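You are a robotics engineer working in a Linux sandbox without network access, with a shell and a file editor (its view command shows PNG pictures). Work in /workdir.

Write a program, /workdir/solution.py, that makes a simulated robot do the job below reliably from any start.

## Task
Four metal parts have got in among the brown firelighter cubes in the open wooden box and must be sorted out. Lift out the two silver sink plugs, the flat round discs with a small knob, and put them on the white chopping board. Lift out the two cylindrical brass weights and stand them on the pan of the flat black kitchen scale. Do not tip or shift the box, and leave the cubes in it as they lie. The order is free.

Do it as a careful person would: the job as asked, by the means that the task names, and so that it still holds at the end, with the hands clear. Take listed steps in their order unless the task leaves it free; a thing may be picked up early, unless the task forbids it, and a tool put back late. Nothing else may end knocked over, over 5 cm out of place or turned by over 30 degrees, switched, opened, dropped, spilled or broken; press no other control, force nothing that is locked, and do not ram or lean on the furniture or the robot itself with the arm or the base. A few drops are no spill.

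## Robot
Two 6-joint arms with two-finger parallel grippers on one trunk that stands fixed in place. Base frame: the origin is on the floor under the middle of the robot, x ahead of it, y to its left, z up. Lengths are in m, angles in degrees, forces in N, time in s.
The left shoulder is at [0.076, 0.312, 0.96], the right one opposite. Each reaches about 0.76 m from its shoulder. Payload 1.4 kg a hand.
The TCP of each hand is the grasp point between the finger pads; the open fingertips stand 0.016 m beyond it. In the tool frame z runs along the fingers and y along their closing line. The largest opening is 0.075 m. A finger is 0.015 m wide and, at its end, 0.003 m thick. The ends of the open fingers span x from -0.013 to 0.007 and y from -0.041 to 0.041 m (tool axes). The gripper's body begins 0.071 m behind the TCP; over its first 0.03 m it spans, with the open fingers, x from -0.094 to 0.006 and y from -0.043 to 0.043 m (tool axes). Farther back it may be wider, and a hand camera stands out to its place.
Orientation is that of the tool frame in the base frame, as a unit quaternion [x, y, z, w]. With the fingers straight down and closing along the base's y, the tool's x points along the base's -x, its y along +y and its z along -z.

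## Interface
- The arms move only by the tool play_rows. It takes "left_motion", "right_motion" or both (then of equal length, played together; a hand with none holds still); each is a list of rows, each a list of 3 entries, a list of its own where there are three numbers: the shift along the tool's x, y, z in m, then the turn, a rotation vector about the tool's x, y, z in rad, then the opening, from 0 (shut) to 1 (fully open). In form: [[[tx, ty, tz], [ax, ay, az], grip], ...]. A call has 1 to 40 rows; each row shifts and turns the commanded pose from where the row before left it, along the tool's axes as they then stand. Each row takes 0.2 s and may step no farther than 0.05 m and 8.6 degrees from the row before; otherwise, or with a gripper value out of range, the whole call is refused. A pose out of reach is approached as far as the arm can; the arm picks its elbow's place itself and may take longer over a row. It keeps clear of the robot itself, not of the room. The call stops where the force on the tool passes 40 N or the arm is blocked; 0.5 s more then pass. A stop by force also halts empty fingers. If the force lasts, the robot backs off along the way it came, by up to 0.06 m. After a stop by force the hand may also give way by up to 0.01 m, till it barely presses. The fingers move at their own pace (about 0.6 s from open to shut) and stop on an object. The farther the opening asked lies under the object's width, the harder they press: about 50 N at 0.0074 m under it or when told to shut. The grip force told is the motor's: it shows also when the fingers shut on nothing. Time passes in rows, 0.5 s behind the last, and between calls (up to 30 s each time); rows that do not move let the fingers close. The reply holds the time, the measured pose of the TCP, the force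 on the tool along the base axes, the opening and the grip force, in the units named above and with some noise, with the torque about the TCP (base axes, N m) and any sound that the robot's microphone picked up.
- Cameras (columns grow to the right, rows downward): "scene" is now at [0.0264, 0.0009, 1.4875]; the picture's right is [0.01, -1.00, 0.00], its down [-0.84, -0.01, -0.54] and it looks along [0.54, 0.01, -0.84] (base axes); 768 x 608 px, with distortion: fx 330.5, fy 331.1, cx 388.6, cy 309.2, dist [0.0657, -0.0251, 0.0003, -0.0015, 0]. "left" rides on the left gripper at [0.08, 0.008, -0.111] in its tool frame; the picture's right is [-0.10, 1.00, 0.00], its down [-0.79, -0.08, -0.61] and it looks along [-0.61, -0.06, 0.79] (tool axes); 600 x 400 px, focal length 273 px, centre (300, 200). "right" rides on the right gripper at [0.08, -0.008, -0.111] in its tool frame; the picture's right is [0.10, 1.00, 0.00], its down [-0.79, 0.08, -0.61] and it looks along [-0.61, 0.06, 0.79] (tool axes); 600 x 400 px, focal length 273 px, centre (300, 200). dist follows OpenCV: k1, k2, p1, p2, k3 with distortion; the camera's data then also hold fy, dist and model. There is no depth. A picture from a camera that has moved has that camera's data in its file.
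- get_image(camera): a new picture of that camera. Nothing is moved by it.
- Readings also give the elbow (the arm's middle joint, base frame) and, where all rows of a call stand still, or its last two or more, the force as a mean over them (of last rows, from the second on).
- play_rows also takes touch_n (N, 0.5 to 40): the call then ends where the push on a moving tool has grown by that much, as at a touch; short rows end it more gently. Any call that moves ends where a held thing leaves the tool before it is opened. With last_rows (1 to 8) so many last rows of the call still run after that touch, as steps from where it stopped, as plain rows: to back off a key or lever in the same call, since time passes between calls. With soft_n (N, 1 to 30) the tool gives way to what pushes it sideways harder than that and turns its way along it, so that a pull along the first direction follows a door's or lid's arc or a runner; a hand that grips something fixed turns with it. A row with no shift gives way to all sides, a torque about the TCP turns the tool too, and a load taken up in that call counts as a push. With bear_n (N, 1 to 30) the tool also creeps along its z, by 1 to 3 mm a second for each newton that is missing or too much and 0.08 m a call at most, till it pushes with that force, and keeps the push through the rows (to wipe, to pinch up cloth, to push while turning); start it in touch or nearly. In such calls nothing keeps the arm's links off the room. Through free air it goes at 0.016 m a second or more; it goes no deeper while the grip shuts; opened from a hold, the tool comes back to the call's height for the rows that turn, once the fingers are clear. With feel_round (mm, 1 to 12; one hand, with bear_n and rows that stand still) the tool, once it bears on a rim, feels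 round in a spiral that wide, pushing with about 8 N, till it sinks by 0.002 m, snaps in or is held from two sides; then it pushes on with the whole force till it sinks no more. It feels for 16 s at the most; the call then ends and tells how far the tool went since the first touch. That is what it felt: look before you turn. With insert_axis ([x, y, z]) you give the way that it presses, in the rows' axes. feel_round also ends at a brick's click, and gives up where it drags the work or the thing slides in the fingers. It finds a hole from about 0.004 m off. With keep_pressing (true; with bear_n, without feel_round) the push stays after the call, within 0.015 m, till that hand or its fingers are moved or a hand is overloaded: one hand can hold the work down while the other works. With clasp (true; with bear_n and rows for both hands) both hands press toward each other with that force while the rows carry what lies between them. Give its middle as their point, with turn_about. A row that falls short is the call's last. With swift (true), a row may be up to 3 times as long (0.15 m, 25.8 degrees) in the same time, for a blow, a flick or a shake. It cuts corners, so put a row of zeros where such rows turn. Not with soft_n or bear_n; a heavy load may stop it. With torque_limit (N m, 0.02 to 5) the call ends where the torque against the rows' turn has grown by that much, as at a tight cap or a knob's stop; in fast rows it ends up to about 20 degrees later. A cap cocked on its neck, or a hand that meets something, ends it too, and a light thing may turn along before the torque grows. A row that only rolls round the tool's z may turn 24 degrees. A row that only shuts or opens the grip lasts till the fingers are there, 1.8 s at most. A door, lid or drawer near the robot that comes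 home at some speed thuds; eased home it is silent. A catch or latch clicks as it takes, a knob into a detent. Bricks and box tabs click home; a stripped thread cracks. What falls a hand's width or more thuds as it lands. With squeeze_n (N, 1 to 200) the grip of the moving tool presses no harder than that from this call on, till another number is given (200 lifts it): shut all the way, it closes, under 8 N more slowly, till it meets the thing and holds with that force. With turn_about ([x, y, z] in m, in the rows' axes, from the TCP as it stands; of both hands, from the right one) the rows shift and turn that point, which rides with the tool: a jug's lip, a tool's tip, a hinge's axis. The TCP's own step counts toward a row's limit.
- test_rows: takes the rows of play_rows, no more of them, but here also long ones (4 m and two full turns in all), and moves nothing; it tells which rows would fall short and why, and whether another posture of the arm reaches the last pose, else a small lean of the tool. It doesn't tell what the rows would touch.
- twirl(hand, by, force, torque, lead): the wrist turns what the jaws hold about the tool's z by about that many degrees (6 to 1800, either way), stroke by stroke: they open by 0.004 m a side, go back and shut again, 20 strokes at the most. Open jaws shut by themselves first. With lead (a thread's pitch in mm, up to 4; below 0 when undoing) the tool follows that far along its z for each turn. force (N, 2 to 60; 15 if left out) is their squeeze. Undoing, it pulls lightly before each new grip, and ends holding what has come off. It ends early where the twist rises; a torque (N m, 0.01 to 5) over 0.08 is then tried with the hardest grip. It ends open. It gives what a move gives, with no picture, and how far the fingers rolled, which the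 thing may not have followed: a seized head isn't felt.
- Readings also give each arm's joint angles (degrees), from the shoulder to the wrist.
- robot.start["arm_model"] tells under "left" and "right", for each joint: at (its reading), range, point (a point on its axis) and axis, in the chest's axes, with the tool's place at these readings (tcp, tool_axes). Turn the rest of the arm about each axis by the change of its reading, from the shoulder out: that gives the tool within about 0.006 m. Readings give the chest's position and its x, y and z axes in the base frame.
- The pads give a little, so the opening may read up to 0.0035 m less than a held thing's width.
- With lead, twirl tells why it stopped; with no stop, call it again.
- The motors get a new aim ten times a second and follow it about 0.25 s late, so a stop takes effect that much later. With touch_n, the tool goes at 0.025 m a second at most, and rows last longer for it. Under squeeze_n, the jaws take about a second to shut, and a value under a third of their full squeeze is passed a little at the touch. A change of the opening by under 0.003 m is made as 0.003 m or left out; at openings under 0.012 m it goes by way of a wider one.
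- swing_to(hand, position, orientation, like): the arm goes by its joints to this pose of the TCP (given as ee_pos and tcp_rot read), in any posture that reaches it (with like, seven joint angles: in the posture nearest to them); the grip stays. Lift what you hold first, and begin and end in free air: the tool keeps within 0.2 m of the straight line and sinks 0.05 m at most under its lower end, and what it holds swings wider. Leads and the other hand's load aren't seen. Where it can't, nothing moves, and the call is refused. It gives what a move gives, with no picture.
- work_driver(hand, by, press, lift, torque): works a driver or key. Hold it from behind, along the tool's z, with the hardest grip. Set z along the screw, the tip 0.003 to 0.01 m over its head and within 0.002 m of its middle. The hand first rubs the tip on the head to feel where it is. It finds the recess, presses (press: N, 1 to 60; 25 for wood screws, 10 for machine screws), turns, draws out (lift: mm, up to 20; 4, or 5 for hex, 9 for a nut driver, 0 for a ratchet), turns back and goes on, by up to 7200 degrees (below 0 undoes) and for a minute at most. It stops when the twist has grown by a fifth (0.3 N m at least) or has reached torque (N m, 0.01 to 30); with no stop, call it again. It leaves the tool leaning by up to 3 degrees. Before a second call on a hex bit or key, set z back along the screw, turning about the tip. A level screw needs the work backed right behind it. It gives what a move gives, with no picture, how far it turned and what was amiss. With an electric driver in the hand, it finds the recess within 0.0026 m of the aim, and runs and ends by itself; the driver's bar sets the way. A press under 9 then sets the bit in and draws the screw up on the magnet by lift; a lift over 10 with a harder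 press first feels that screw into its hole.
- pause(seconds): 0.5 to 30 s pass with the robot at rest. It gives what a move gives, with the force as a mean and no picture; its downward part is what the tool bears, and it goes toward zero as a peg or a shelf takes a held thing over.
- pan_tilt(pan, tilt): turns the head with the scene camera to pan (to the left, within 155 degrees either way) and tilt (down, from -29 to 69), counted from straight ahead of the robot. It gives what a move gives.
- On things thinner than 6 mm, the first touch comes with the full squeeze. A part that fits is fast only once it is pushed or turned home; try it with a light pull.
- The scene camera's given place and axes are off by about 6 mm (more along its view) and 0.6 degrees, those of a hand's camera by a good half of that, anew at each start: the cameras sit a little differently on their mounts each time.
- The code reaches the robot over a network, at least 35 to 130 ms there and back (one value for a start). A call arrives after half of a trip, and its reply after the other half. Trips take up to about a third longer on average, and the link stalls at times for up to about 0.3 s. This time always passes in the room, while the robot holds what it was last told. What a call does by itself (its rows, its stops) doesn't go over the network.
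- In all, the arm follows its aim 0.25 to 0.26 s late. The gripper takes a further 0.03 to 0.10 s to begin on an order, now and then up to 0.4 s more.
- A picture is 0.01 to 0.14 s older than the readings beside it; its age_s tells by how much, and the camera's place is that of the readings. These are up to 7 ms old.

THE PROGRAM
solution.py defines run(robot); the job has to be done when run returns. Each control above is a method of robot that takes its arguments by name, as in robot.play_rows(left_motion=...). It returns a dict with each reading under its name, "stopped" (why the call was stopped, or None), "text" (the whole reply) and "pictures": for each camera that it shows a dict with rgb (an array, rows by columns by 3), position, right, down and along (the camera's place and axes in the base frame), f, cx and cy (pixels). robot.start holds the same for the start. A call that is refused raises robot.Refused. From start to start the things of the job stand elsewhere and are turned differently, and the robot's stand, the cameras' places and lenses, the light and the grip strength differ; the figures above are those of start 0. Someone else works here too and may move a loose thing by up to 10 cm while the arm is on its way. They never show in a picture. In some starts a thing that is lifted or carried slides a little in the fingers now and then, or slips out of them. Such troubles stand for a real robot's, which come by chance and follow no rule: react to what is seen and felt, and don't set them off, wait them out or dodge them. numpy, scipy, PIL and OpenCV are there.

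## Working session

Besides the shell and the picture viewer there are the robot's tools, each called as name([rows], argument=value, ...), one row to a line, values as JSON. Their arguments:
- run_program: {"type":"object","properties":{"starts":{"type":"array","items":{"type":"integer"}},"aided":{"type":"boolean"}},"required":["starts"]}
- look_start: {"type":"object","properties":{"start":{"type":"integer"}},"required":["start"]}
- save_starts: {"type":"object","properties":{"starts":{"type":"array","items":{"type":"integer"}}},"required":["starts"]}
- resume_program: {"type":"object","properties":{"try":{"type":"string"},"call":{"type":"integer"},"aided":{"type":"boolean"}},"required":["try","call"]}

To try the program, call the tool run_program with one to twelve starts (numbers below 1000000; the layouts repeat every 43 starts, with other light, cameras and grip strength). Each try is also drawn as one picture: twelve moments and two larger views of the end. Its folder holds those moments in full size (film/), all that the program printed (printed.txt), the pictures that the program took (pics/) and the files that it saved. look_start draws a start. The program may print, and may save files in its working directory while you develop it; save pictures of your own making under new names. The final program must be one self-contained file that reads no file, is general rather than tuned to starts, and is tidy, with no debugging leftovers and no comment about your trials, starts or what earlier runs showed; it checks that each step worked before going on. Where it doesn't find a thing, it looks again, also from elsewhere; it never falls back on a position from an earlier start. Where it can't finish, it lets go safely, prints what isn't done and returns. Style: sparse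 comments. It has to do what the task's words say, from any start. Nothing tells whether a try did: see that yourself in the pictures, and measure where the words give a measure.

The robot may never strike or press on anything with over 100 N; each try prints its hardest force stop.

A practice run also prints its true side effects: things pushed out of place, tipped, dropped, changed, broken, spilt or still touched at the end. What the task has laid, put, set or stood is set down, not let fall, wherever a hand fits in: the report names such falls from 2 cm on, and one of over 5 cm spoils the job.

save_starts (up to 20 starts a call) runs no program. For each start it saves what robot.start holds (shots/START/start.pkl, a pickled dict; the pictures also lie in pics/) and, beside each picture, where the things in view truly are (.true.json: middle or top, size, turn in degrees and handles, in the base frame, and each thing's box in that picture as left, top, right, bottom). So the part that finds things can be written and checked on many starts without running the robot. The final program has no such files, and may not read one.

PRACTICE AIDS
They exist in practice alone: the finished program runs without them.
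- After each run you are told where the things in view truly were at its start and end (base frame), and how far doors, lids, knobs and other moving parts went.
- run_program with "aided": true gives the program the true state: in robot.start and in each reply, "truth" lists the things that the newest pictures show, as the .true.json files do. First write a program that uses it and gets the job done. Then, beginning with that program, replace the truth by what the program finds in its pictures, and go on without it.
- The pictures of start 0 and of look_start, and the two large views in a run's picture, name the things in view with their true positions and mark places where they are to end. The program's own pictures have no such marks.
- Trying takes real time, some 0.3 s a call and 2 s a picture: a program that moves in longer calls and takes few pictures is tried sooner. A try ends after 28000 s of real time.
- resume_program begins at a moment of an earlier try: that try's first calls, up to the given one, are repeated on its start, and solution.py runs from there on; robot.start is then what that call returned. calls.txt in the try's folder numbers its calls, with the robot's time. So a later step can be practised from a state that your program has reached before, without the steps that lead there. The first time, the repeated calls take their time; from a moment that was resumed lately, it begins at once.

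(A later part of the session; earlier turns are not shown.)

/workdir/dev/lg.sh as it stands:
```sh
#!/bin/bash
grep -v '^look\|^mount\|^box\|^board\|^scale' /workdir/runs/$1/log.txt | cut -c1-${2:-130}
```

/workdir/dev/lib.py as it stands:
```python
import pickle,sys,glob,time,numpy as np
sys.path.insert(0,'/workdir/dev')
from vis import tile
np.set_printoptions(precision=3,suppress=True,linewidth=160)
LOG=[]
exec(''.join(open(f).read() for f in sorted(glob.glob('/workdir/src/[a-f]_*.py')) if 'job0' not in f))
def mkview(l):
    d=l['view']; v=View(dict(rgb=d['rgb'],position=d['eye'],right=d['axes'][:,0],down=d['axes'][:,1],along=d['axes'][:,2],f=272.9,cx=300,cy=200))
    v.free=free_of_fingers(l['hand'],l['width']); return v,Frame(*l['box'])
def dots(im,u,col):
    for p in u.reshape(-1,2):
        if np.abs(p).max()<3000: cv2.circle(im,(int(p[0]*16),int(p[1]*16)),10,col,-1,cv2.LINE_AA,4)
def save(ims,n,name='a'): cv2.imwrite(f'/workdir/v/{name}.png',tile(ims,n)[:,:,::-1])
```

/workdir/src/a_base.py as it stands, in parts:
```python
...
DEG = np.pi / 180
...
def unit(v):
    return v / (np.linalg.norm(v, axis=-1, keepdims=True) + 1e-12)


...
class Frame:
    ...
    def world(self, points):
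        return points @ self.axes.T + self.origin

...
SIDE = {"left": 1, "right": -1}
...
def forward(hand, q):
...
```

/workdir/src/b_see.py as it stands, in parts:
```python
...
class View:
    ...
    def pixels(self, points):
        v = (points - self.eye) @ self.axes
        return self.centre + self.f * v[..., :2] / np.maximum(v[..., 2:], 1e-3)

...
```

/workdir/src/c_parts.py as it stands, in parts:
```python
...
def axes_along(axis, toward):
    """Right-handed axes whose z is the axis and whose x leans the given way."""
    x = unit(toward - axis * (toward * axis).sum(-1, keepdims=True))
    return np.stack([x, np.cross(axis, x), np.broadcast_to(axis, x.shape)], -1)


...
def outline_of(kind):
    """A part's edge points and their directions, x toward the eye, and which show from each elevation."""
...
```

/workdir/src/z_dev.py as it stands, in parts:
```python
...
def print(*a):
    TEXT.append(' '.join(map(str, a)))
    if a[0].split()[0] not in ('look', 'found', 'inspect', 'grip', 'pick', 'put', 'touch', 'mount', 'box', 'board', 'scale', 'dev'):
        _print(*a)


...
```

run_program(starts=[71,72,73,74,75,76,77,78])

```text
start 71: the program ran to its end; ended at 402 s after 289 calls; force stops 0; side effects: none; picture: runs/034_start71/film.png
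truly, at the start (base frame, m): plug middle [0.518, 0.278, 0.93], turned 90.0 degrees; chopping board top [0.617, -0.166, 0.919], turned -177.0 degrees; plug middle [0.558, 0.082, 0.93], turned 90.0 degrees; two hundred gram weight middle [0.538, 0.15, 0.94], turned 90.0 degrees; kitchen scale pan top [0.728, 0.162, 0.928], turned 180.0 degrees; hundred gram weight middle [0.538, 0.21, 0.935], turned 90.0 degrees; chopping board middle [0.617, -0.166, 0.914], turned -180.0 degrees; kindling box middle [0.538, 0.18, 0.945], turned -180.0 degrees; firelighter cube middle [0.583, 0.28, 0.926], turned 90.0 degrees; firelighter cube middle [0.583, 0.21, 0.926], turned 90.0 degrees; kitchen scale tare button middle [0.673, 0.266, 0.929], slid to -0.0 (shut 0.0, open 0.002); kitchen scale middle [0.728, 0.18, 0.919], turned 180.0 degrees; island chest top drawer middle [0.76, -0.066, 0.785], slid to 0.0 (shut 0.0, open 0.44)
truly, at the end (base frame, m): plug middle [0.563, -0.169, 0.932], turned 37.0 degrees; chopping board top [0.617, -0.166, 0.919], turned -177.0 degrees; plug middle [0.557, -0.062, 0.932], turned 78.0 degrees; two hundred gram weight middle [0.684, 0.128, 0.951], turned 85.0 degrees; kitchen scale pan top [0.728, 0.162, 0.928], turned -180.0 degrees; hundred gram weight middle [0.695, 0.188, 0.946], turned 83.0 degrees; firelighter cube middle [0.583, 0.28, 0.926], turned 90.0 degrees; kindling box middle [0.538, 0.18, 0.945], turned 180.0 degrees; firelighter cube middle [0.583, 0.21, 0.926], turned 90.0 degrees
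truly, parts that move: kitchen scale tare button slides from 0 (shut) to 2 (open) mm: -0 at the start, -0 to -0 on the way, -0 at the end; island chest top drawer slides from 0 (shut) to 440 (open) mm: 0 at the start, 0 to 0 on the way, 0 at the end; island chest second drawer slides from 0 (shut) to 440 (open) mm: 0 at the start, 0 to 0 on the way, 0 at the end

start 72: the program ran to its end; ended at 380 s after 282 calls; force stops 0; side effects: none; picture: runs/034_start72/film.png
truly, at the start (base frame, m): plug middle [0.5, 0.328, 0.93], turned 90.0 degrees; chopping board top [0.633, -0.139, 0.919], turned 83.0 degrees; plug middle [0.54, 0.132, 0.93], turned 90.0 degrees; two hundred gram weight middle [0.52, 0.2, 0.94], turned 90.0 degrees; kitchen scale pan top [0.71, 0.212, 0.928], turned 180.0 degrees; hundred gram weight middle [0.52, 0.26, 0.935], turned 90.0 degrees; chopping board middle [0.633, -0.139, 0.914], turned 80.0 degrees; firelighter cube middle [0.565, 0.33, 0.926], turned 90.0 degrees; kindling box middle [0.52, 0.23, 0.945], turned -180.0 degrees; firelighter cube middle [0.565, 0.26, 0.926], turned 90.0 degrees
truly, at the end (base frame, m): plug middle [0.519, -0.172, 0.932], turned 41.0 degrees; chopping board top [0.633, -0.139, 0.919], turned 83.0 degrees; plug middle [0.537, -0.065, 0.932], turned 71.0 degrees; two hundred gram weight middle [0.683, 0.182, 0.951], turned 84.0 degrees; kitchen scale pan top [0.71, 0.212, 0.928], turned -180.0 degrees; hundred gram weight middle [0.686, 0.242, 0.946], turned 77.0 degrees; firelighter cube middle [0.475, 0.2, 0.926], turned 90.0 degrees; firelighter cube middle [0.565, 0.33, 0.926], turned 90.0 degrees; kindling box middle [0.52, 0.23, 0.945], turned 180.0 degrees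; firelighter cube middle [0.565, 0.26, 0.926], turned 90.0 degrees; kitchen scale tare button middle [0.655, 0.316, 0.929], slid to -0.0 (shut 0.0, open 0.002)
truly, parts that move: kitchen scale tare button slides from 0 (shut) to 2 (open) mm: -0 at the start, -0 to -0 on the way, -0 at the end; island chest top drawer slides from 0 (shut) to 440 (open) mm: 0 at the start, 0 to 0 on the way, 0 at the end; island chest second drawer slides from 0 (shut) to 440 (open) mm: 0 at the start, 0 to 0 on the way, 0 at the end; island chest third drawer slides from 0 (shut) to 440 (open) mm: 0 at the start, 0 to 0 on the way, 0 at the end

start 73: the program ran to its end; ended at 487 s after 338 calls; force stops 0; side effects: sink drain1 plug was dropped, not set down; plug was let fall 9 cm into its place; picture: runs/034_start73/film.png
truly, at the start (base frame, m): plug middle [0.47, 0.239, 0.93], turned 90.0 degrees; chopping board top [0.632, -0.251, 0.919], turned 27.0 degrees; plug middle [0.51, 0.043, 0.93], turned 90.0 degrees; two hundred gram weight middle [0.49, 0.111, 0.94], turned 90.0 degrees; kitchen scale pan top [0.68, 0.123, 0.928], turned -180.0 degrees; hundred gram weight middle [0.49, 0.171, 0.935], turned 90.0 degrees; firelighter cube middle [0.535, 0.241, 0.926], turned 90.0 degrees; kindling box middle [0.49, 0.141, 0.945], turned -180.0 degrees; firelighter cube middle [0.535, 0.171, 0.926], turned 90.0 degrees; kitchen scale tare button middle [0.625, 0.227, 0.929], slid to -0.0 (shut 0.0, open 0.002); kitchen scale middle [0.68, 0.141, 0.919], turned -180.0 degrees
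truly, at the end (base frame, m): plug middle [0.521, 0.182, 0.941], turned 115.0 degrees; chopping board top [0.632, -0.251, 0.919], turned 27.0 degrees; plug middle [0.584, -0.262, 0.932], turned 113.0 degrees; two hundred gram weight middle [0.652, 0.092, 0.951], turned 78.0 degrees; kitchen scale pan top [0.68, 0.123, 0.928], turned -180.0 degrees; hundred gram weight middle [0.656, 0.151, 0.946], turned 85.0 degrees; firelighter cube middle [0.54, 0.249, 0.926], turned 86.0 degrees; kindling box middle [0.49, 0.141, 0.945], turned 180.0 degrees; firelighter cube middle [0.445, 0.111, 0.926], turned 90.0 degrees; firelighter cube middle [0.545, 0.148, 0.926], turned 90.0 degrees; kitchen scale tare button middle [0.625, 0.227, 0.929], slid to -0.0 (shut 0.0, open 0.002); chopping board middle [0.632, -0.251, 0.914], turned 24.0 degrees
truly, parts that move: kitchen scale tare button slides from 0 (shut) to 2 (open) mm: -0 at the start, -0 to -0 on the way, -0 at the end; island chest top drawer slides from 0 (shut) to 440 (open) mm: 0 at the start, 0 to 0 on the way, 0 at the end
The plug has to be tried again: the left arm stopped: stopped in row 5 (left hand): the held thing left the tool; the commanded pose is now the measured one.
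The plug has to be tried again: it is no longer where it was.
The plug has to be tried again: the hand is blocked.
Not done: a plug is not on the board.

start 74: the program ran to its end; ended at 561 s after 397 calls; force stops 0; side effects: none; picture: runs/034_start74/film.png
truly, at the start (base frame, m): plug middle [0.47, 0.238, 0.93], turned 90.0 degrees; chopping board top [0.613, -0.169, 0.919], turned 94.0 degrees; plug middle [0.51, 0.042, 0.93], turned 90.0 degrees; two hundred gram weight middle [0.49, 0.11, 0.94], turned 90.0 degrees; kitchen scale pan top [0.68, 0.122, 0.928], turned 180.0 degrees; hundred gram weight middle [0.49, 0.17, 0.935], turned 90.0 degrees; firelighter cube middle [0.535, 0.24, 0.926], turned 90.0 degrees; kindling box middle [0.49, 0.14, 0.945], turned -180.0 degrees; firelighter cube middle [0.535, 0.17, 0.926], turned 90.0 degrees; kitchen scale tare button middle [0.625, 0.226, 0.929], slid to -0.0 (shut 0.0, open 0.002); kitchen scale middle [0.68, 0.14, 0.919], turned 180.0 degrees
truly, at the end (base frame, m): plug middle [0.501, -0.111, 0.932], turned 47.0 degrees; chopping board top [0.613, -0.169, 0.919], turned 94.0 degrees; plug middle [0.562, -0.223, 0.932], turned 84.0 degrees; two hundred gram weight middle [0.648, 0.093, 0.951], turned 138.0 degrees; kitchen scale pan top [0.68, 0.122, 0.928], turned -180.0 degrees; hundred gram weight middle [0.648, 0.149, 0.946], turned 85.0 degrees; firelighter cube middle [0.535, 0.24, 0.926], turned 90.0 degrees; kindling box middle [0.49, 0.14, 0.945], turned -180.0 degrees; firelighter cube middle [0.445, 0.11, 0.926], turned 90.0 degrees; firelighter cube middle [0.535, 0.17, 0.926], turned 90.0 degrees; kitchen scale tare button middle [0.625, 0.226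, 0.929], slid to -0.0 (shut 0.0, open 0.002)
truly, parts that move: kitchen scale tare button slides from 0 (shut) to 2 (open) mm: -0 at the start, -0 to -0 on the way, -0 at the end; island chest top drawer slides from 0 (shut) to 440 (open) mm: 0 at the start, 0 to 0 on the way, 0 at the end
The plug has to be tried again: it is not in the fingers.
The plug has to be tried again: the right arm stopped: stopped in row 2 (right hand): the held thing left the tool; the commanded pose is now the measured one.
Looking round was cut short: the right arm stopped: stopped in row 1 (right hand): the held thing left the tool; the commanded pose is now the measured one.

start 75: the program ran to its end; ended at 735 s after 505 calls; force stops 0; side effects: none; picture: runs/034_start75/film.png
truly, at the start (base frame, m): plug middle [0.393, 0.178, 0.93], turned 90.0 degrees; chopping board top [0.586, -0.283, 0.919], turned -79.0 degrees; plug middle [0.433, -0.018, 0.93], turned 90.0 degrees; two hundred gram weight middle [0.413, 0.05, 0.94], turned 90.0 degrees; kitchen scale pan top [0.603, 0.062, 0.928], turned 180.0 degrees; hundred gram weight middle [0.413, 0.11, 0.935], turned 90.0 degrees; firelighter cube middle [0.458, 0.18, 0.926], turned 90.0 degrees; kindling box middle [0.413, 0.08, 0.945], turned -180.0 degrees; firelighter cube middle [0.458, 0.11, 0.926], turned 90.0 degrees; firelighter cube middle [0.368, 0.05, 0.926], turned 90.0 degrees; kitchen scale tare button middle [0.548, 0.166, 0.929], slid to -0.0 (shut 0.0, open 0.002); kitchen scale middle [0.603, 0.08, 0.919], turned 180.0 degrees; chopping board middle [0.586, -0.283, 0.914], turned -82.0 degrees
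truly, at the end (base frame, m): plug middle [0.624, -0.218, 0.932], turned 7.0 degrees; chopping board top [0.586, -0.283, 0.919], turned -79.0 degrees; plug middle [0.477, -0.294, 0.932], turned 37.0 degrees; two hundred gram weight middle [0.573, 0.09, 0.951], turned 95.0 degrees; kitchen scale pan top [0.603, 0.062, 0.928], turned 180.0 degrees; hundred gram weight middle [0.631, 0.085, 0.946], turned -125.0 degrees; firelighter cube middle [0.458, 0.179, 0.926], turned 90.0 degrees; chopping board middle [0.586, -0.283, 0.914], turned -82.0 degrees; firelighter cube middle [0.458, 0.11, 0.926], turned 90.0 degrees; kitchen scale tare button middle [0.548, 0.166, 0.929], slid to -0.0 (shut 0.0, open 0.002); kindling box middle [0.413, 0.079, 0.945], turned 180.0 degrees; firelighter cube middle [0.368, 0.05, 0.926], turned 90.0 degrees
truly, parts that move: kitchen scale tare button slides from 0 (shut) to 2 (open) mm: -0 at the start, -0 to -0 on the way, -0 at the end; island chest top drawer slides from 0 (shut) to 440 (open) mm: 0 at the start, 0 to 0 on the way, 0 at the end
The small weight has to be tried again: it is not in the fingers.
The small weight has to be tried again: the left arm stopped: stopped in row 6 (left hand): the held thing left the tool; the commanded pose is now the measured one.

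start 76: the program ran to its end; ended at 503 s after 363 calls; force stops 0; side effects: none; picture: runs/034_start76/film.png
truly, at the start (base frame, m): plug middle [0.47, 0.212, 0.93], turned 90.0 degrees; chopping board top [0.69, -0.234, 0.919], turned 96.0 degrees; plug middle [0.51, 0.016, 0.93], turned 90.0 degrees; two hundred gram weight middle [0.49, 0.084, 0.94], turned 90.0 degrees; kitchen scale pan top [0.68, 0.096, 0.928], turned -180.0 degrees; hundred gram weight middle [0.49, 0.144, 0.935], turned 90.0 degrees; firelighter cube middle [0.535, 0.214, 0.926], turned 90.0 degrees; firelighter cube middle [0.445, 0.084, 0.926], turned 90.0 degrees; kindling box middle [0.49, 0.114, 0.945], turned -180.0 degrees; firelighter cube middle [0.535, 0.144, 0.926], turned 90.0 degrees; kitchen scale tare button middle [0.625, 0.2, 0.929], slid to -0.0 (shut 0.0, open 0.002); kitchen scale middle [0.68, 0.114, 0.919], turned -180.0 degrees
truly, at the end (base frame, m): plug middle [0.638, -0.291, 0.932], turned 58.0 degrees; chopping board top [0.69, -0.234, 0.919], turned 96.0 degrees; plug middle [0.589, -0.238, 0.932], turned 110.0 degrees; two hundred gram weight middle [0.653, 0.064, 0.951], turned 72.0 degrees; kitchen scale pan top [0.68, 0.096, 0.928], turned -180.0 degrees; hundred gram weight middle [0.652, 0.125, 0.946], turned 78.0 degrees; firelighter cube middle [0.535, 0.214, 0.926], turned 90.0 degrees; kindling box middle [0.49, 0.114, 0.945], turned -180.0 degrees; firelighter cube middle [0.535, 0.144, 0.926], turned 90.0 degrees; firelighter cube middle [0.445, 0.084, 0.926], turned 90.0 degrees; kitchen scale tare button middle [0.625, 0.2, 0.929], slid to -0.0 (shut 0.0, open 0.002)
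truly, parts that move: kitchen scale tare button slides from 0 (shut) to 2 (open) mm: -0 at the start, -0 to -0 on the way, -0 at the end; island chest top drawer slides from 0 (shut) to 440 (open) mm: 0 at the start, 0 to 0 on the way, 0 at the end

start 77: the program ran to its end; ended at 548 s after 316 calls; force stops 0; side effects: none; picture: runs/034_start77/film.png
truly, at the start (base frame, m): plug middle [0.735, 0.153, 0.93], turned 45.0 degrees; chopping board top [0.565, -0.299, 0.919], turned 59.0 degrees; plug middle [0.624, -0.013, 0.93], turned 45.0 degrees; two hundred gram weight middle [0.658, 0.049, 0.94], turned 45.0 degrees; kitchen scale pan top [0.801, -0.077, 0.928], turned 135.0 degrees; hundred gram weight middle [0.701, 0.091, 0.935], turned 45.0 degrees; chopping board middle [0.565, -0.299, 0.914], turned 56.0 degrees; firelighter cube middle [0.626, 0.081, 0.926], turned 45.0 degrees; kindling box middle [0.68, 0.07, 0.945], turned 135.0 degrees; island chest top drawer middle [0.632, -0.231, 0.785], slid to 0.0 (shut 0.0, open 0.44); firelighter cube middle [0.733, 0.059, 0.926], turned 45.0 degrees; firelighter cube middle [0.782, 0.109, 0.926], turned 45.0 degrees; island chest second drawer middle [0.632, -0.231, 0.655], slid to 0.0 (shut 0.0, open 0.44)
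truly, at the end (base frame, m): plug middle [0.735, 0.153, 0.93], turned 45.0 degrees; chopping board top [0.565, -0.299, 0.919], turned 59.0 degrees; plug middle [0.511, -0.195, 0.932], turned 60.0 degrees; two hundred gram weight middle [0.743, -0.077, 0.951], turned 35.0 degrees; hundred gram weight middle [0.701, 0.091, 0.935], turned 45.0 degrees; chopping board middle [0.565, -0.299, 0.914], turned 56.0 degrees
truly, parts that move: island chest top drawer slides from 0 (shut) to 440 (open) mm: 0 at the start, 0 to 0 on the way, 0 at the end; island chest second drawer slides from 0 (shut) to 440 (open) mm: 0 at the start, 0 to 0 on the way, 0 at the end; kitchen scale tare button slides from 0 (shut) to 2 (open) mm: -0 at the start, -0 to -0 on the way, -0 at the end; island chest third drawer slides from 0 (shut) to 440 (open) mm: 0 at the start, 0 to 0 on the way, 0 at the end
Not done: a plug is not on the board.
Not done: a small weight is not on the scale.

start 78: the program ran to its end; ended at 514 s after 371 calls; force stops 0; side effects: none; picture: runs/034_start78/film.png
truly, at the start (base frame, m): plug middle [0.47, 0.171, 0.93], turned 90.0 degrees; chopping board top [0.675, -0.242, 0.919], turned 90.0 degrees; plug middle [0.51, -0.025, 0.93], turned 90.0 degrees; two hundred gram weight middle [0.49, 0.043, 0.94], turned 90.0 degrees; kitchen scale pan top [0.68, 0.055, 0.928], turned 180.0 degrees; hundred gram weight middle [0.49, 0.103, 0.935], turned 90.0 degrees; chopping board middle [0.675, -0.242, 0.914], turned 87.0 degrees; island chest top drawer middle [0.61, -0.116, 0.785], slid to 0.0 (shut 0.0, open 0.44); firelighter cube middle [0.535, 0.173, 0.926], turned 90.0 degrees; island chest second drawer middle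 [0.61, -0.116, 0.655], slid to 0.0 (shut 0.0, open 0.44)
truly, at the end (base frame, m): plug middle [0.575, -0.179, 0.932], turned 66.0 degrees; chopping board top [0.675, -0.242, 0.919], turned 90.0 degrees; plug middle [0.568, -0.289, 0.932], turned 104.0 degrees; two hundred gram weight middle [0.639, 0.037, 0.951], turned 81.0 degrees; kitchen scale pan top [0.68, 0.055, 0.928], turned -180.0 degrees; hundred gram weight middle [0.65, 0.085, 0.946], turned 71.0 degrees; firelighter cube middle [0.535, 0.173, 0.926], turned 90.0 degrees
truly, parts that move: island chest top drawer slides from 0 (shut) to 440 (open) mm: 0 at the start, 0 to 0 on the way, 0 at the end; island chest second drawer slides from 0 (shut) to 440 (open) mm: 0 at the start, 0 to 0 on the way, 0 at the end; kitchen scale tare button slides from 0 (shut) to 2 (open) mm: -0 at the start, -0 to -0 on the way, -0 at the end
```

```bash
cd /workdir; for r in 034_start73 034_start74 034_start75; do echo == $r; dev/lg.sh $r | grep -v "^dev park" | grep -B4 -A24 "left the tool" | cut -c1-120 | head -$([ $r = 034_start73 ] && echo 60 || echo 24); done; dev/lg.sh 034_start73 | tail -22
```

```text
== 034_start73
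found plug 1 0.25 [-19.5  97.5 917. ]
pick plug left (0.018, 0.02, 0) 30 10.1 11 [0.5 0.5 0. ]
grip [0.2 1.1 0.9] 0.0202 [0.5 0.1 1.3]
put left 52 23.5 11 [ 0.528 -0.162  0.919]
The plug has to be tried again: the left arm stopped: stopped in row 5 (left hand): the held thing left the tool; the co
dev changes [[28.0, 13.0], [46.0, 51.0], [-16.0, 94.0], [-19.0, 66.0]]
found plug 3 0.08 [  2.  107.4 917. ]
found fallen 0.17 [-24.9 108.2 943.2] [ 0.54  0.2  -0.82]
dev changes []
found plug 6 0.12 [ 40.   36.5 917. ]
found fallen 0.32 [ 34.3  36.3 927.3] [-0.25  0.27  0.93]
found plug 3 0.04 [ 43.6  36.8 917. ]
found fallen 0.17 [ 36.3  40.6 929.9] [-0.37  0.05  0.93]
The plug has to be tried again: it is no longer where it was.
dev changes []
found plug 3 0.14 [ 36.6  37.8 917. ]
found fallen 0.39 [ 36.3  36.3 927.5] [-0.3   0.2   0.93]
found plug 3 0.07 [ 45.4  55.9 917. ]
found fallen 0.24 [ 36.5  42.1 929.9] [-0.39  0.02  0.92]
pick plug right (0.018, 0.02, 0) 49 8.8 11 [-1.   3.4  2.2]
The plug has to be tried again: the hand is blocked.
dev changes []
found plug 3 0.15 [ 45.9  28.8 917. ]
found fallen 0.4 [ 26.9  45.4 943.2] [ 0.33 -0.32 -0.89]
Not done: a plug is not on the board.
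== 034_start74
found plug 1 0.23 [  11.2 -252.5  919. ]
found plug 1 0.22 [ -9. -88. 917.]
pick plug right (0.018, 0.02, 0) 32 9.3 11 [-0.5 -2.   0. ]
grip [ 0.5  0.  -0.2] 0.0195 [ 0.2  0.  -0.3]
The plug has to be tried again: the right arm stopped: stopped in row 2 (right hand): the held thing left the tool; the 
Looking round was cut short: the right arm stopped: stopped in row 1 (right hand): the held thing left the tool; the com
dev changes []
found plug 3 0.23 [ -7.5 -89.  917. ]
found large weight 1 0.24 [  2. -30. 917.]
pick large weight left (0.016, 0.031, 0) 34 10.3 11 [ 2. -0.  0.]
grip [ 0.2 -0.3  1.2] 0.0298 [-0.9 -1.1  0.2]
put left 40 11.2 10 [0.645 0.096 0.928]
touch [ 2.9 -1.7  5.8] 8.8
dev changes [[178.0, -44.0], [-9.0, -29.0]]
found large weight 1 0.13 [155.6 -46.3 928. ]
found plug 3 0.33 [ -8.  -88.5 917. ]
pick plug right (0.018, 0.02, 0) 36 12.4 11 [-0.5  0.5  0. ]
grip [0.4 0.6 0.7] 0.0195 [0.7 0.2 1. ]
put right 36 38.2 11 [ 0.553 -0.22   0.919]
touch [ 2.   1.3 -3.9] 15.7
dev changes [[58.0, -356.0], [-8.0, -103.0]]
found plug 1 0.22 [  70.1 -362.4  919. ]
== 034_start75
found small weight 1 0.24 [-5.00e-01 -2.95e+01  9.17e+02]
pick small weight left (0.0145, 0.024, 0) 34 11.7 11 [ 0.5 -2.   0. ]
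grip [-0.2  0.5 -1.7] 0.0234 [-0.2  0.4 -1.7]
put left 36 12.0 10 [0.561 0.029 0.928]
The small weight has to be tried again: the left arm stopped: stopped in row 6 (left hand): the held thing left the tool
dev changes [[44.0, -125.0], [-7.0, -28.0]]
found small weight 3 0.05 [-1.00e-01 -2.05e+01  9.17e+02]
found fallen 0.06 [ 1.000e-01 -5.000e-01  9.288e+02] [ 0.99 -0.13  0.03]
found small weight 6 0.06 [  38. -126.  917.]
found fallen 0.23 [  43.1 -138.1  928.8] [0.11 0.99 0.04]
found small weight 3 0.1 [  40.9 -127.7  917. ]
found fallen 0.32 [  43.5 -138.8  929.4] [0.07 1.   0.04]
pick small weight left (0.037, 0.0154, 4) 88 4.5 11 [-0.3 -0.6  0.7]
grip [-0.1  0.1 -0.2] 0.0148 [-0.2 -0.1  0.1]
put left 66 9.5 11 [0.621 0.089 0.928]
touch [ 3.1 -1.7  1. ] 13.3
dev changes [[234.0, 8.0], [42.0, -124.0]]
found small weight 1 0.11 [220.3  -1.3 928. ]
found small weight 3 0.13 [220.2   1.7 928. ]
dev changes []
dev park left [ 1. -2.  0.] [-0.   0.1  0.2]
found plug 6 0.12 [ 40.   36.5 917. ]
found fallen 0.32 [ 34.3  36.3 927.3] [-0.25  0.27  0.93]
found plug 3 0.04 [ 43.6  36.8 917. ]
found fallen 0.17 [ 36.3  40.6 929.9] [-0.37  0.05  0.93]
The plug has to be tried again: it is no longer where it was.
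dev park right [3. 0. 2.] [-0.4 -0.7  0.7]
dev changes []
found plug 3 0.14 [ 36.6  37.8 917. ]
found fallen 0.39 [ 36.3  36.3 927.5] [-0.3   0.2   0.93]
dev park left [ 1. -1. -0.] [-0.1  0.  -0.2]
found plug 3 0.07 [ 45.4  55.9 917. ]
found fallen 0.24 [ 36.5  42.1 929.9] [-0.39  0.02  0.92]
pick plug right (0.018, 0.02, 0) 49 8.8 11 [-1.   3.4  2.2]
The plug has to be tried again: the hand is blocked.
dev park right [ 4. -1.  3.] [-0.5 -0.7  1.1]
dev changes []
found plug 3 0.15 [ 45.9  28.8 917. ]
found fallen 0.4 [ 26.9  45.4 943.2] [ 0.33 -0.32 -0.89]
dev park left [ 0. -2. -1.] [-0.1  0.1 -0.8]
Not done: a plug is not on the board.
```

```bash
cd /workdir/dev; cat t50.py; cat t44.py; cat vis.py | head -20; grep -n "^look\|^found\|^pick\|^The" ../runs/034_start73/log.txt | awk '{ if ($1 ~ /look/) {printf "%d ", n; n++}; print}' | tail -42 | cut -c1-120
```

```text
from lib import *
L=[l for l in pickle.load(open(f'/workdir/runs/{sys.argv[1]}/log.pkl','rb'))['looks'] if l['hand'] in SIDE]
ims=[];S=np.diag([2.5*DEG]*3+[.015]*3)**2
for i in eval(sys.argv[2]):
    l=L[i]; v,box=mkview(l); p=v.eye
    fits=[fit_box(v,box,p,S,(10,6,4,3,3))]+[fit_box(v,box,p,S,(14,10,6,4,3,3),np.r_[t,0,0,0]) for t in likely_turns(v,box,3)]
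    x,_,share,n=max(fits,key=lambda f:f[3]); im=v.rgb.astype(np.uint8)
    dots(im,edges_in_view(v,box)[1],(255,0,0))
    v.axes,v.eye=rot(x[:3])@v.axes,v.eye+x[3:]
    dots(im,edges_in_view(v,box)[1],(0,255,0)); ims.append(im[:290]); print(i,l['hand'],round(l['share'],2),round(share,2),(x[:3]/DEG).round(1),(x[3:]*1000).round())
save(ims,2)
from lib import *
S=pickle.load(open(f'/workdir/runs/{sys.argv[1]}/log.pkl','rb'))['steps']
if len(sys.argv)==2:
    for i,s in enumerate(S):
        if np.linalg.norm(s[4][:2])>0.009: print(i,end=' ')
else:
  for i in range(int(sys.argv[2]),int(sys.argv[3])):
    h,q,c,m,miss,hold=S[i]; print(i,h[0],int(hold),'aim',(q/DEG).round(1),'cmd-aim',((c-q)/DEG).round(1),'got-aim',((m-q)/DEG).round(1),(miss*1000).round().astype(int),round(forward(h,q)[0][2],3))
import numpy as np, cv2, pickle
from kin import *
def cam(p): return np.array(p['position']),np.array([p['right'],p['down'],p['along']]).T
def proj(P,c,R,p):
    v=(np.asarray(P)-c)@R; z=np.maximum(v[...,2],1e-3)
    return np.stack([p['cx']+p['f']*v[...,0]/z,p['cy']+p['f']*v[...,1]/z],-1)
def rect(hx,hy,z): return np.array([[hx,hy,z],[-hx,hy,z],[-hx,-hy,z],[hx,-hy,z]])
def boxedges():
    E=[]
    for r in (rect(.075,.15,.98),rect(.068,.143,.98),rect(.068,.143,.917)):
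        E+=[(r[i],r[(i+1)%4]) for i in range(4)]
    return E
def draw(im,E,c,R,p,col,S=1):
    for a,b in E:
        P=a+(b-a)*np.linspace(0,1,40)[:,None]; P=P[((P-c)@R)[:,2]>0.02]
        for u in proj(P,c,R,p):
            if np.abs(u).max()<5000: cv2.circle(im,(int((u[0]+.5)*S*16-8),int((u[1]+.5)*S*16-8)),14,col,-1,cv2.LINE_AA,4)
def tile(ims,n):
    ims=list(ims)
    while len(ims)%n: ims.append(ims[0]*0)
17 87:look left 4 0.83 206 0.9 [ 0.  -0.1  0.1] [ 0.9  0.6 -0.5]
88:found plug 1 0.25 [-19.5  97.5 917. ]
89:pick plug left (0.018, 0.02, 0) 30 10.1 11 [0.5 0.5 0. ]
18 90:look left 4 0.8 94 1.1 [-0.1  0.1  0. ] [0.9 0.8 0.6]
93:The plug has to be tried again: the left arm stopped: stopped in row 5 (left hand): the held thing left the tool; the
19 99:look left 1 0.87 190 1.4 [-0.2  0.  -0.1] [-0.8 -0.4 -0.9]
20 100:look left 1 0.95 196 1.1 [ 0.1 -0.   0.2] [ 0.8  1.3 -0.6]
21 101:look left 4 0.78 194 1.7 [-0.  -0.  -0.1] [-0.2 -1.9  0.1]
102:found plug 3 0.08 [  2.  107.4 917. ]
103:found fallen 0.17 [-24.9 108.2 943.2] [ 0.54  0.2  -0.82]
22 109:look left 4 0.78 175 0.5 [-0. -0.  0.] [-0.5 -0.  -0.5]
23 110:look left 1 0.91 205 1.3 [-0.1  0.1 -0.1] [-0.8  0.5 -0.6]
24 111:look left 1 0.98 169 1.3 [0.1 0.1 0.1] [0.7 0.9 1. ]
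25 113:look right 1 0.99 230 1.6 [-0.1  0.   0. ] [-0.1  1.5 -1.5]
26 114:look right 1 0.89 163 1.8 [-0.3  0.1  0.2] [ 1.3 -0.8  0.5]
27 115:look right 1 0.92 176 1.2 [0.1 0.1 0.1] [-1.   0.1 -0.6]
116:found plug 6 0.12 [ 40.   36.5 917. ]
117:found fallen 0.32 [ 34.3  36.3 927.3] [-0.25  0.27  0.93]
28 118:look right 4 0.82 136 1.2 [-0.2 -0.   0.1] [ 0.2 -1.2  0.1]
29 119:look right 4 0.78 181 1.9 [-0.2  0.1 -0.1] [-1.   1.9  0.8]
30 120:look right 4 0.79 139 0.9 [ 0.1  0.  -0.1] [0.8 0.  0.1]
121:found plug 3 0.04 [ 43.6  36.8 917. ]
122:found fallen 0.17 [ 36.3  40.6 929.9] [-0.37  0.05  0.93]
123:The plug has to be tried again: it is no longer where it was.
31 129:look left 4 0.84 132 1.4 [ 0.1 -0.   0. ] [ 0.1  0.5 -1.4]
32 130:look left 1 0.94 203 1.5 [-0.1 -0.  -0.2] [-0.2 -1.1  0.6]
33 131:look left 1 0.98 184 1.4 [0.  0.1 0.2] [-0.7  1.  -0. ]
132:found plug 3 0.14 [ 36.6  37.8 917. ]
133:found fallen 0.39 [ 36.3  36.3 927.5] [-0.3   0.2   0.93]
34 135:look right 1 0.95 155 1.1 [-0.  -0.2  0.1] [-0.9  0.4  0.4]
35 136:look right 1 0.95 201 1.1 [ 0.1 -0.1  0.2] [-0.6  0.5  0.1]
36 137:look right 1 0.98 193 1.7 [-0.2 -0.1 -0.2] [ 0.5 -1.2  0.2]
138:found plug 3 0.07 [ 45.4  55.9 917. ]
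139:found fallen 0.24 [ 36.5  42.1 929.9] [-0.39  0.02  0.92]
140:pick plug right (0.018, 0.02, 0) 49 8.8 11 [-1.   3.4  2.2]
37 141:look right 4 0.57 46 0.7 [-0.1 -0.   0. ] [ 0.8 -0.  -0.2]
142:The plug has to be tried again: the hand is blocked.
38 148:look left 1 0.93 198 0.9 [ 0.  -0.1  0.1] [-0.6 -0.1  0.7]
39 149:look left 1 0.95 230 0.5 [ 0.  -0.   0.1] [0.1 0.1 0. ]
40 150:look left 1 0.85 146 0.4 [-0.  0. -0.] [ 0.1 -0.2 -0.4]
151:found plug 3 0.15 [ 45.9  28.8 917. ]
152:found fallen 0.4 [ 26.9  45.4 943.2] [ 0.33 -0.32 -0.89]
```

```bash
cd /workdir/dev; cat > t61.py <<'E'
from lib import *
# crops round a part pose: run, looks, kind, foot(local mm), axis
def crop(l,kind,foot,axis,S=3,h=60,draw=True):
    v,box=mkview(l); f=box.world(np.array(foot)/1000); axis=unit(np.array(axis,float))
    c=v.pixels(f+axis*kind.height/2); M=np.array([[S,0,(h-c[0])*S],[0,S,(h*.75-c[1])*S]],float)
    im=cv2.warpAffine(np.clip(255*(v.rgb/255)**.7,0,255).astype(np.uint8),M,(2*h*S,int(1.5*h*S)),flags=cv2.INTER_CUBIC)
    o,d,shows=outline_of(kind); ray=unit(v.eye-f); A=axes_along(axis,ray); sh=shows[int(round(np.arcsin(ray@axis)/(5*DEG)))+18]>0
    if draw: dots(im,v.pixels(f+o[sh]@A.T)@M[:,:2].T+M[:,2],(0,255,0))
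    return im
if __name__=='__main__':
    L=[l for l in pickle.load(open(f'/workdir/runs/{sys.argv[1]}/log.pkl','rb'))['looks'] if l['hand'] in SIDE]
    kind=eval(sys.argv[2]); ims=[]
    for looks,foot,axis in eval(sys.argv[3]):
        ims+=[crop(L[i],kind,foot,axis) for i in looks]
    save(ims,3)
E
python t61.py 034_start73 PLUG "[((31,32,33),(36.3,36.3,927.5),(-.3,.2,.93)),((34,35,36),(36.5,42.1,929.9),(-.39,.02,.92)),((38,39,40),(26.9,45.4,943.2),(.33,-.32,-.89))]"
python - <<'E'
from lib import *
S=pickle.load(open('/workdir/runs/034_start73/log.pkl','rb'))['steps']
for i in range(len(S)-24,len(S)):
    h,q,c,m,miss,hold=S[i]; print(i,h[0],'aim',(q/DEG).round(0),'cmd-aim',((c-q)/DEG).round(1),(miss*1000).round().astype(int),forward(h,q)[0].round(3))
E
```

```text
168 l aim [11. 14. 88. 50. 99. 11.] cmd-aim [ 0.1 -0.9 -0.4  0.2  0.2  0.2] [0 0 0] [0.465 0.239 0.995]
169 l aim [11. 14. 85. 53. 99. 11.] cmd-aim [ 0.1 -0.9 -0.6  0.4  0.2  0.1] [0 1 2] [0.465 0.239 1.007]
170 l aim [11. 14. 82. 56. 99. 11.] cmd-aim [ 0.1 -0.7 -0.6  0.4  0.2  0.2] [-1  0  5] [0.465 0.239 1.019]
171 l aim [11. 15. 78. 59. 99. 11.] cmd-aim [ 0.2 -0.3 -0.5  0.3  0.2  0.2] [-1  0  4] [0.465 0.239 1.031]
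172 l aim [11. 15. 78. 59. 99. 11.] cmd-aim [ 0.1  0.1 -0.5  0.3  0.1  0.1] [-1  0  2] [0.465 0.239 1.031]
173 r aim [ 46.  52.  33.  34.  76. -46.] cmd-aim [ 0.  -0.5 -0.5  0.   0.   0. ] [-3  2  7] [0.515 0.183 1.061]
174 r aim [ 46.  52.  33.  34.  76. -46.] cmd-aim [-0.2  0.2 -1.2  0.6 -0.1  0.1] [-1 -1  8] [0.515 0.183 1.061]
175 r aim [ 46.  52.  33.  34.  76. -46.] cmd-aim [-0.2  0.9 -1.9  1.  -0.1  0.2] [-1 -1  6] [0.515 0.183 1.061]
176 r aim [ 46.  52.  35.  33.  76. -46.] cmd-aim [-0.3  1.5 -2.4  1.3 -0.2  0.2] [1 0 5] [0.515 0.184 1.049]
177 r aim [ 46.  52.  36.  33.  77. -47.] cmd-aim [-0.2  1.3 -1.6  1.  -0.1  0.3] [ 0  0 -3] [0.516 0.184 1.037]
178 r aim [ 46.  51.  41.  29.  77. -47.] cmd-aim [-0.2  1.  -1.2  0.6  0.1  0.3] [  0   0 -17] [0.516 0.184 1.025]
179 r aim [ 46.  50.  46.  25.  77. -47.] cmd-aim [-0.1 -0.1 -0.7  0.1  0.1  0.2] [ 1  0 -4] [0.516 0.184 1.013]
180 r aim [ 46.  50.  49.  22.  77. -47.] cmd-aim [-0.1 -0.4 -0.4 -0.1  0.1  0.2] [ 0  0 -2] [0.516 0.184 1.001]
181 r aim [ 46.  49.  52.  20.  77. -47.] cmd-aim [-0.1 -0.7  0.  -0.5  0.1  0.3] [3 1 6] [0.516 0.185 0.991]
182 r aim [ 46.  49.  54.  18.  77. -47.] cmd-aim [-0.  -0.6  0.1 -0.   0.1  0.3] [ 2  5 12] [0.516 0.185 0.983]
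183 r aim [ 46.  49.  55.  17.  77. -47.] cmd-aim [-0.1 -0.2 -0.   1.2  0.1  0.3] [ 1  5 17] [0.516 0.185 0.977]
184 r aim [ 46.  49.  56.  16.  77. -47.] cmd-aim [-0.2  0.2  0.5  1.6  0.5  0.3] [ 2  6 19] [0.516 0.185 0.973]
185 r aim [ 46.  50.  49.  22.  77. -47.] cmd-aim [-0.2  0.9  0.4  3.1  0.7  0.3] [ -8  -7 -18] [0.516 0.184 1.001]
186 r aim [ 46.  50.  46.  25.  77. -47.] cmd-aim [-0.3  0.7 -0.2  1.5  0.6  0.3] [ -4  -5 -12] [0.516 0.184 1.013]
187 r aim [ 46.  51.  41.  29.  77. -47.] cmd-aim [-0.3  0.8 -1.2  1.1  0.5  0.4] [-1 -2  2] [0.516 0.184 1.025]
188 r aim [ 46.  52.  36.  33.  77. -47.] cmd-aim [-0.3  1.3 -1.7  1.2  0.3  0.3] [1 0 1] [0.516 0.184 1.037]
189 r aim [ 46.  52.  35.  33.  76. -46.] cmd-aim [-0.3  1.1 -1.3  1.1  0.2  0.4] [ 1 -1 -7] [0.515 0.184 1.049]
190 r aim [ 46.  52.  33.  34.  76. -46.] cmd-aim [-0.3  0.6 -0.9  0.6 -0.1  0.4] [  1   0 -10] [0.515 0.183 1.061]
191 r aim [ 46.  52.  33.  34.  76. -46.] cmd-aim [-0.3  0.3 -1.2  0.6 -0.3  0.5] [ 1  0 -1] [0.515 0.183 1.061]
```

View /workdir/v/a.png

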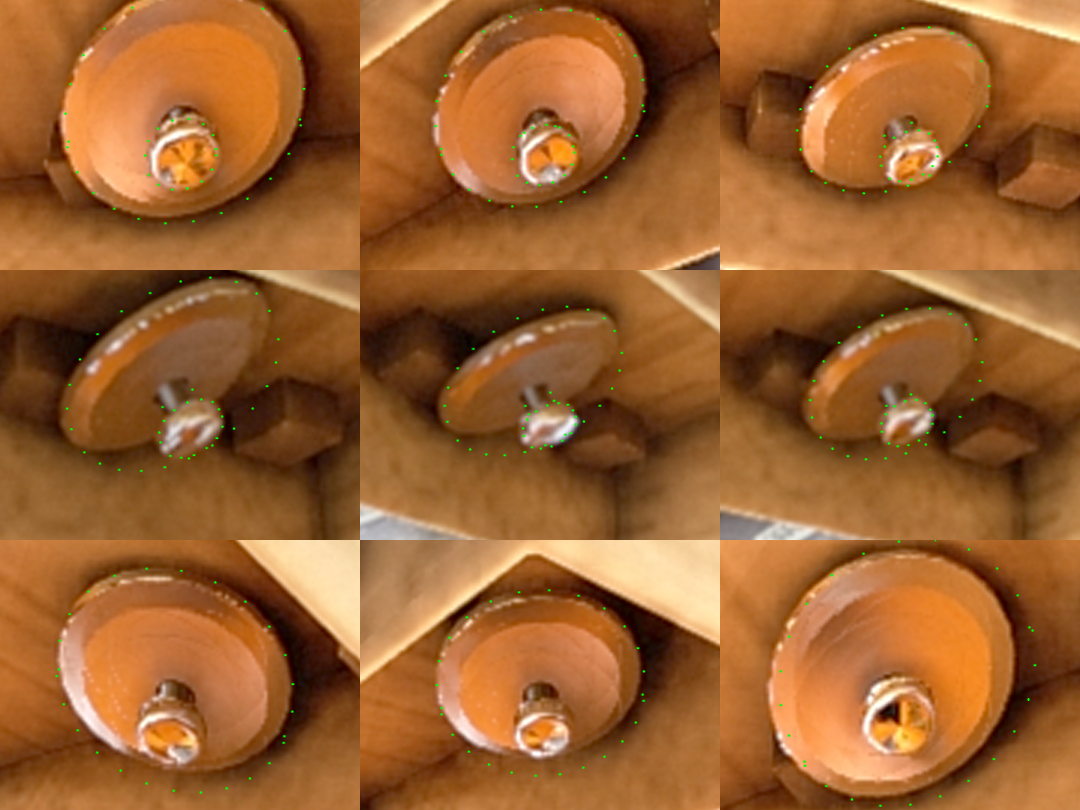

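```bash
cd /workdir/dev; ls -t | tr '\n' ' '; echo; grep -l "find_fallen" *.py | tr '\n' ' '; echo; ls ../runs | tr '\n' ' '; du -sh ../runs; df -h /workdir | tail -1
```

```text
t61.py t60.py exp4.py t51.py hb4.py t50.py hb3.py hb2.py hb.py t49.py t48.py t47.py t46.py t45.py t44.py t43.py t42.py t41.py t40.py t21.py t30.py t33.py t32.py t31.py lg.sh t20.py t29.py t26.py ed.py t28.py m6.py m5.py m4.py m3.py m2.py t27.py m1.py exp3.py t25.py exp2.py t24.py t23.py exp1.py t22.py t19.py t18.py t17.py t16.py t15.py lib.py t14.py t13.py t12.py t11.py t10.py plan0.py t9.py t8.py fit.py t7.py fing.pkl t6.py __pycache__ util.py t5.py res1.pkl t4.py t3.py t1.py t2.py vis.py kin.py layouts.py kin0.py 

004_start0 005_start0 006_start0 007_start0 008_start0 009_start0 009_start22 009_start6 010_start22 011_start0 011_start25 011_start9 012_start0 013_start0 014_start0 014_start12 014_start18 014_start30 015_start31 016_start31 017_start31 018_start0 018_start1 018_start10 018_start11 018_start2 018_start3 018_start4 018_start5 018_start6 018_start7 018_start8 018_start9 019_start10 020_start10 020_start4 020_start8 021_start13 021_start14 021_start15 021_start16 021_start17 021_start20 021_start21 021_start23 022_start1 022_start10 022_start4 022_start8 023_start10 023_start13 023_start14 023_start15 023_start16 023_start17 023_start18 023_start8 024_start12 025_start12 025_start22 025_start25 025_start34 026_start22 026_start25 026_start44 026_start45 026_start46 026_start47 027_start25 027_start46 027_start48 027_start49 027_start50 027_start51 027_start52 027_start53 027_start54 027_start56 028_start20 029_start25 029_start49 029_start53 029_start54 029_start57 029_start58 029_start59 029_start60 032_start20 033_start54 033_start61 033_start63 033_start64 033_start66 033_start67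 033_start69 033_start70 034_start71 034_start72 034_start73 034_start74 034_start75 034_start76 034_start77 034_start78 5.0G	../runs
/dev/vda        252G  6.8G   75G   9% /
```

```bash
cd /workdir/dev; grep -l "fallen\|lying" *.py | tr '\n' ' '; echo; cat exp3.py; cat m1.py; cat m6.py; ls -la *.pkl; ls ../runs/021_start17
```

```text
t60.py 


def _run(robot):
    job=Job(robot); scene=job.scene
    for arm in job.arms: arm.unfold()
    job.find_things(); job.find_parts(); job.head_view()
    rng=np.random.default_rng(int(abs(scene.box.origin[1])*1e6))
    for k in (rng.permutation(4)):
        part=scene.parts[k]
        try:
            cost,way,spot=scene.plan(job.arms,part)
            if way is None: continue
            arm=way.arm; picked=job.pick(part,way)
            spots=scene.goal_spots(part.kind) if spot is None else (spot[None],0.0)
            put=min(scene.ways(arm,part,picked.grip,*spots,picked.tilt),key=lambda w:w.cost+lean_cost(part.kind,picked.tilt,w))
            f=rng.uniform(0.05,0.9); q=arm.q+(arm.joints_for(put.poses[-1])-arm.q)*f
            arm.travel(arm.pose_at(q),0.03)
        except Trouble as t:
            print('trouble',t); f=-1
        where=arm.pose[0]; arm.held,arm.load=None,np.zeros((0,3))
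        arm.set_width(0.04); part.foot=None
        arm.step_to((arm.pose[0]+0.03*UP,arm.pose[1] @ ry(-0.2)),0.02) if arm.pose[0][2]>1.0 else [arm.step_to(p) for p in way.poses if p[0][2]>arm.pose[0][2]]
        arm.park(); job.head_view()
        truth=robot.get_image(camera='scene').get('truth')
        LOG.append(dict(LOG[-1],hand='drop',kind=part.kind.name,truth=truth,f=f,where=where))
        points=job.floor_points(0.04)
        for arm in job.arms:
            job.survey(arm,np.vstack([points,points+0.025*UP]),3,5*k); arm.park()
from lib import *
from functools import lru_cache
import re
P=dict(soft=0.04,stem=1,crease=1,far=1,blur=0.9,prior=0.3,off=14)
def profile(kind):
    if kind is PLUG: return [(0.0335,0.0030,0.006,24),(0.005,0.008,0.0195,0),(0.0096,0.0215,0.0245,14)]
    return [(kind.radius-0.0002,0.0005,kind.shoulder-0.0005,16),(0.36*kind.radius,kind.shoulder,kind.knob_low,0),(kind.knob-0.0004,kind.knob_low+0.002,kind.height-0.0015,14)]
@lru_cache
def outline2(kind,key=None):
    rows=[];tags=[]
    pr=profile(kind)
    for i,(r,lo,hi,n) in enumerate(pr):
        for z,s in ((lo,-1),(hi,1)):
            for a in (np.arange(n)+0.5)*2*np.pi/max(n,1):
                rows.append([r*np.cos(a),r*np.sin(a),z,-np.sin(a),np.cos(a),0]); tags.append((i,s,np.cos(a)>0))
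        m=int((hi-lo)/0.004) if (i!=1 or P['stem']) else 0
        for z in lo+(hi-lo)*(np.arange(m)+0.5)/max(m,1):
            for s in (-1,1): rows.append([0,s*r,z,0,0,1]); tags.append((i,0,0))
    rows=np.array(rows); tags=np.array(tags)
    e=np.arange(-90,91,5)*DEG
    ray=np.c_[np.cos(e),0*e,np.sin(e)]
    pts=rows[None,:,None,:3]+ray[:,None,None]*np.arange(0.001,0.08,0.001)[:,None]
    rr=np.hypot(pts[...,0],pts[...,1]); z=pts[...,2]
    hid=np.any([(rr<r-0.0002)&(z>lo+0.0002)&(z<hi-0.0002) for r,lo,hi,_ in pr],(0,3))
    vis=(~hid).astype(float)
    crease=(tags[:,1]*np.sign(e)[:,None]>0)&(tags[:,2]>0)
    thin=(tags[:,0]==2)|(kind is PLUG)
    vis[crease&thin]*=P['crease']*0
    if kind is not PLUG: vis[(tags[:,0]==0)&(tags[:,1]==1)&(tags[:,2]==0)&(e[:,None]>0)]*=P['far']
    return rows,vis/vis.sum(1,keepdims=True)
def tensor2(view):
    key=(P['blur'],P['off'])
    if getattr(view,'key',None)!=key:
        colour=np.log(blur(view.rgb,P['blur'])+P['off'])
        gx,gy=(cv2.Sobel(colour,-1,*d)/8 for d in ((1,0),(0,1)))
        view.t2=blur(np.dstack([(gx*gx).sum(2),(gx*gy).sum(2),(gy*gy).sum(2)]),0.7); view.key=key
    return view.t2
def evidence2(view,box,kind,feet,ups):
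    shape,vis=outline2(kind,tuple(P.values()))
    ray=unit(view.eye-feet); sin=(ray*ups).sum(1)
    toward=unit(ray-sin[:,None]*ups)
    axes=np.stack([toward,np.cross(ups,toward),ups],1)
    points=feet[:,None]+shape[:,:3]@axes
    u,n=view.normals(points,shape[:,3:]@axes)
    xx,xy,yy=np.moveaxis(sample(tensor2(view),u),-1,0)
    across=np.maximum(xx*n[...,0]**2+2*xy*n[...,0]*n[...,1]+yy*n[...,1]**2,0)
    across,along=np.sqrt(across),np.sqrt(np.maximum(xx+yy-across,0))
    weight=sample(view.free,u)*in_sight(box,view.eye,points,0.002)*vis[np.round(np.arcsin(sin.clip(-1,1))/(5*DEG)).astype(int)+18]
    weight*=np.minimum(1,0.2/np.linalg.norm(view.eye-feet,axis=1))[:,None]
    return (weight*(across-along)/(across+along+P['soft'])).sum(1),weight.sum(1)
def match2(views,box,kind,feet,ups=UP):
    ups=np.broadcast_to(ups,feet.shape)
    t,w=np.sum([evidence2(v,box,kind,feet,ups) for v in views],0)
    return t/(w+P['prior'])
def data():
    """(views, box, present {kind name: feet}, vacated)"""
    out=[]
    for d in sorted(glob.glob('/workdir/runs/018_*'))+['/workdir/runs/015_start31']:
        if d.endswith('start1'): continue
        L=pickle.load(open(d+'/log.pkl','rb'))['looks']
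        H=[(i,l) for i,l in enumerate(L) if l['hand']!='scene' and 'held' not in l and 'near' not in l]
        S=[(i,l) for i,l in enumerate(L) if l['hand']=='scene' and l['parts'][0][1] is not None]
        box=Frame(*H[0][1]['box']); kinds=[PLUG,PLUG,HEAVY,LIGHT]
        if not S: continue
        first=[f for _,f in S[0][1]['parts']]
        out.append(('survey',d[-12:],[mkview(l)[0] for _,l in H[:6]],box,list(zip(kinds,first)),[]))
        for i,l in H[6:]:
            if l['width']<0.07: continue
            prev=[s for j,s in S if j<i]; now=[f for _,f in prev[-1]['parts']] if prev else first
            pres=[(k,f) for k,f in zip(kinds,now) if outside(box.local(f),BOX)<0]
            vac=[(k,f) for k,f in zip(kinds,first) if all(np.linalg.norm(f-g)>0.02 for _,g in pres)]
            nxt=[s for j,s in S if j>i][1:2]
            if not nxt: continue
            tgt=[(k,f) for (k,f),(_,g) in zip(zip(kinds,now),nxt[0]['parts']) if np.linalg.norm(f-g)>0.02]
            out.append(('inspect',d[-12:],[mkview(l)[0]],box,tgt,vac))
    return out
def local(fn,views,box,kind,foot,reach,step):
    g=np.arange(-reach,reach+1e-6,step); feet=foot+grid(g,g,[0]); v=fn(views,box,kind,feet); return v.max(),feet[v.argmax()]
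def evaluate(D,fn,name):
    T={};F={};ST={};SF={}
    for tag,run,views,box,pres,vac in D:
        if tag=='inspect':
            for k,f in pres: T.setdefault(k.name,[]).append(local(fn,views,box,k,f,0.004,0.001)[0])
            for k0,f in vac:
                for k in ([PLUG] if k0 is PLUG else [HEAVY,LIGHT]): F.setdefault(k.name,[]).append(local(fn,views,box,k,f,0.012,0.0015)[0])
        else:
            xs,ys=(np.arange(-h,h,0.003) for h in BOX-WALL-0.012); feet=box.world(grid(xs,ys,[FLOOR]))
            for k in (PLUG,HEAVY,LIGHT):
                v=fn(views,box,k,feet)
                for k2,f in pres:
                    if k2 is k: ST.setdefault(k.name,[]).append(local(fn,views,box,k,f,0.003,0.001)[0])
                    v[np.linalg.norm(feet-f,axis=1)<(k.radius+k2.radius-0.004 if k2 is not k else 0.015)]=0
                SF.setdefault(k.name,[]).append(v.max())
    s=name
    for k in T: s+=f' | {k[:5]} T {np.min(T[k]):.2f}/{np.mean(T[k]):.2f} F {np.mean(F[k]):.2f}/{np.max(F[k]):.2f} ST {np.min(ST[k]):.2f}/{np.mean(ST[k]):.2f} SF {np.mean(SF[k]):.2f}/{np.max(SF[k]):.2f}'
    print(s,flush=True)
if __name__=='__main__':
    D=data(); print(len(D)); t=time.time()
    evaluate(D,match,'old     '); print(time.time()-t)
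    base=dict(P)
    for ch in ({},{'stem':0},{'far':0},{'soft':0.02},{'soft':0.01},{'blur':0.6,'soft':0.03},{'blur':1.3,'soft':0.02}):
        P.update(base); P.update(ch); evaluate(D,match2,str(ch).ljust(8))
import m1,lib
from m1 import *
D=data(); print(len(D))
evaluate(D,lib.match,'new')
-rw-r--r-- 1 agent agent 65269 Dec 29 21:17 fing.pkl
-rw-r--r-- 1 agent agent 47914 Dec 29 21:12 res1.pkl
calls.txt
film
film.png
log.pkl
log.txt
pics
printed.txt
solution.py
```

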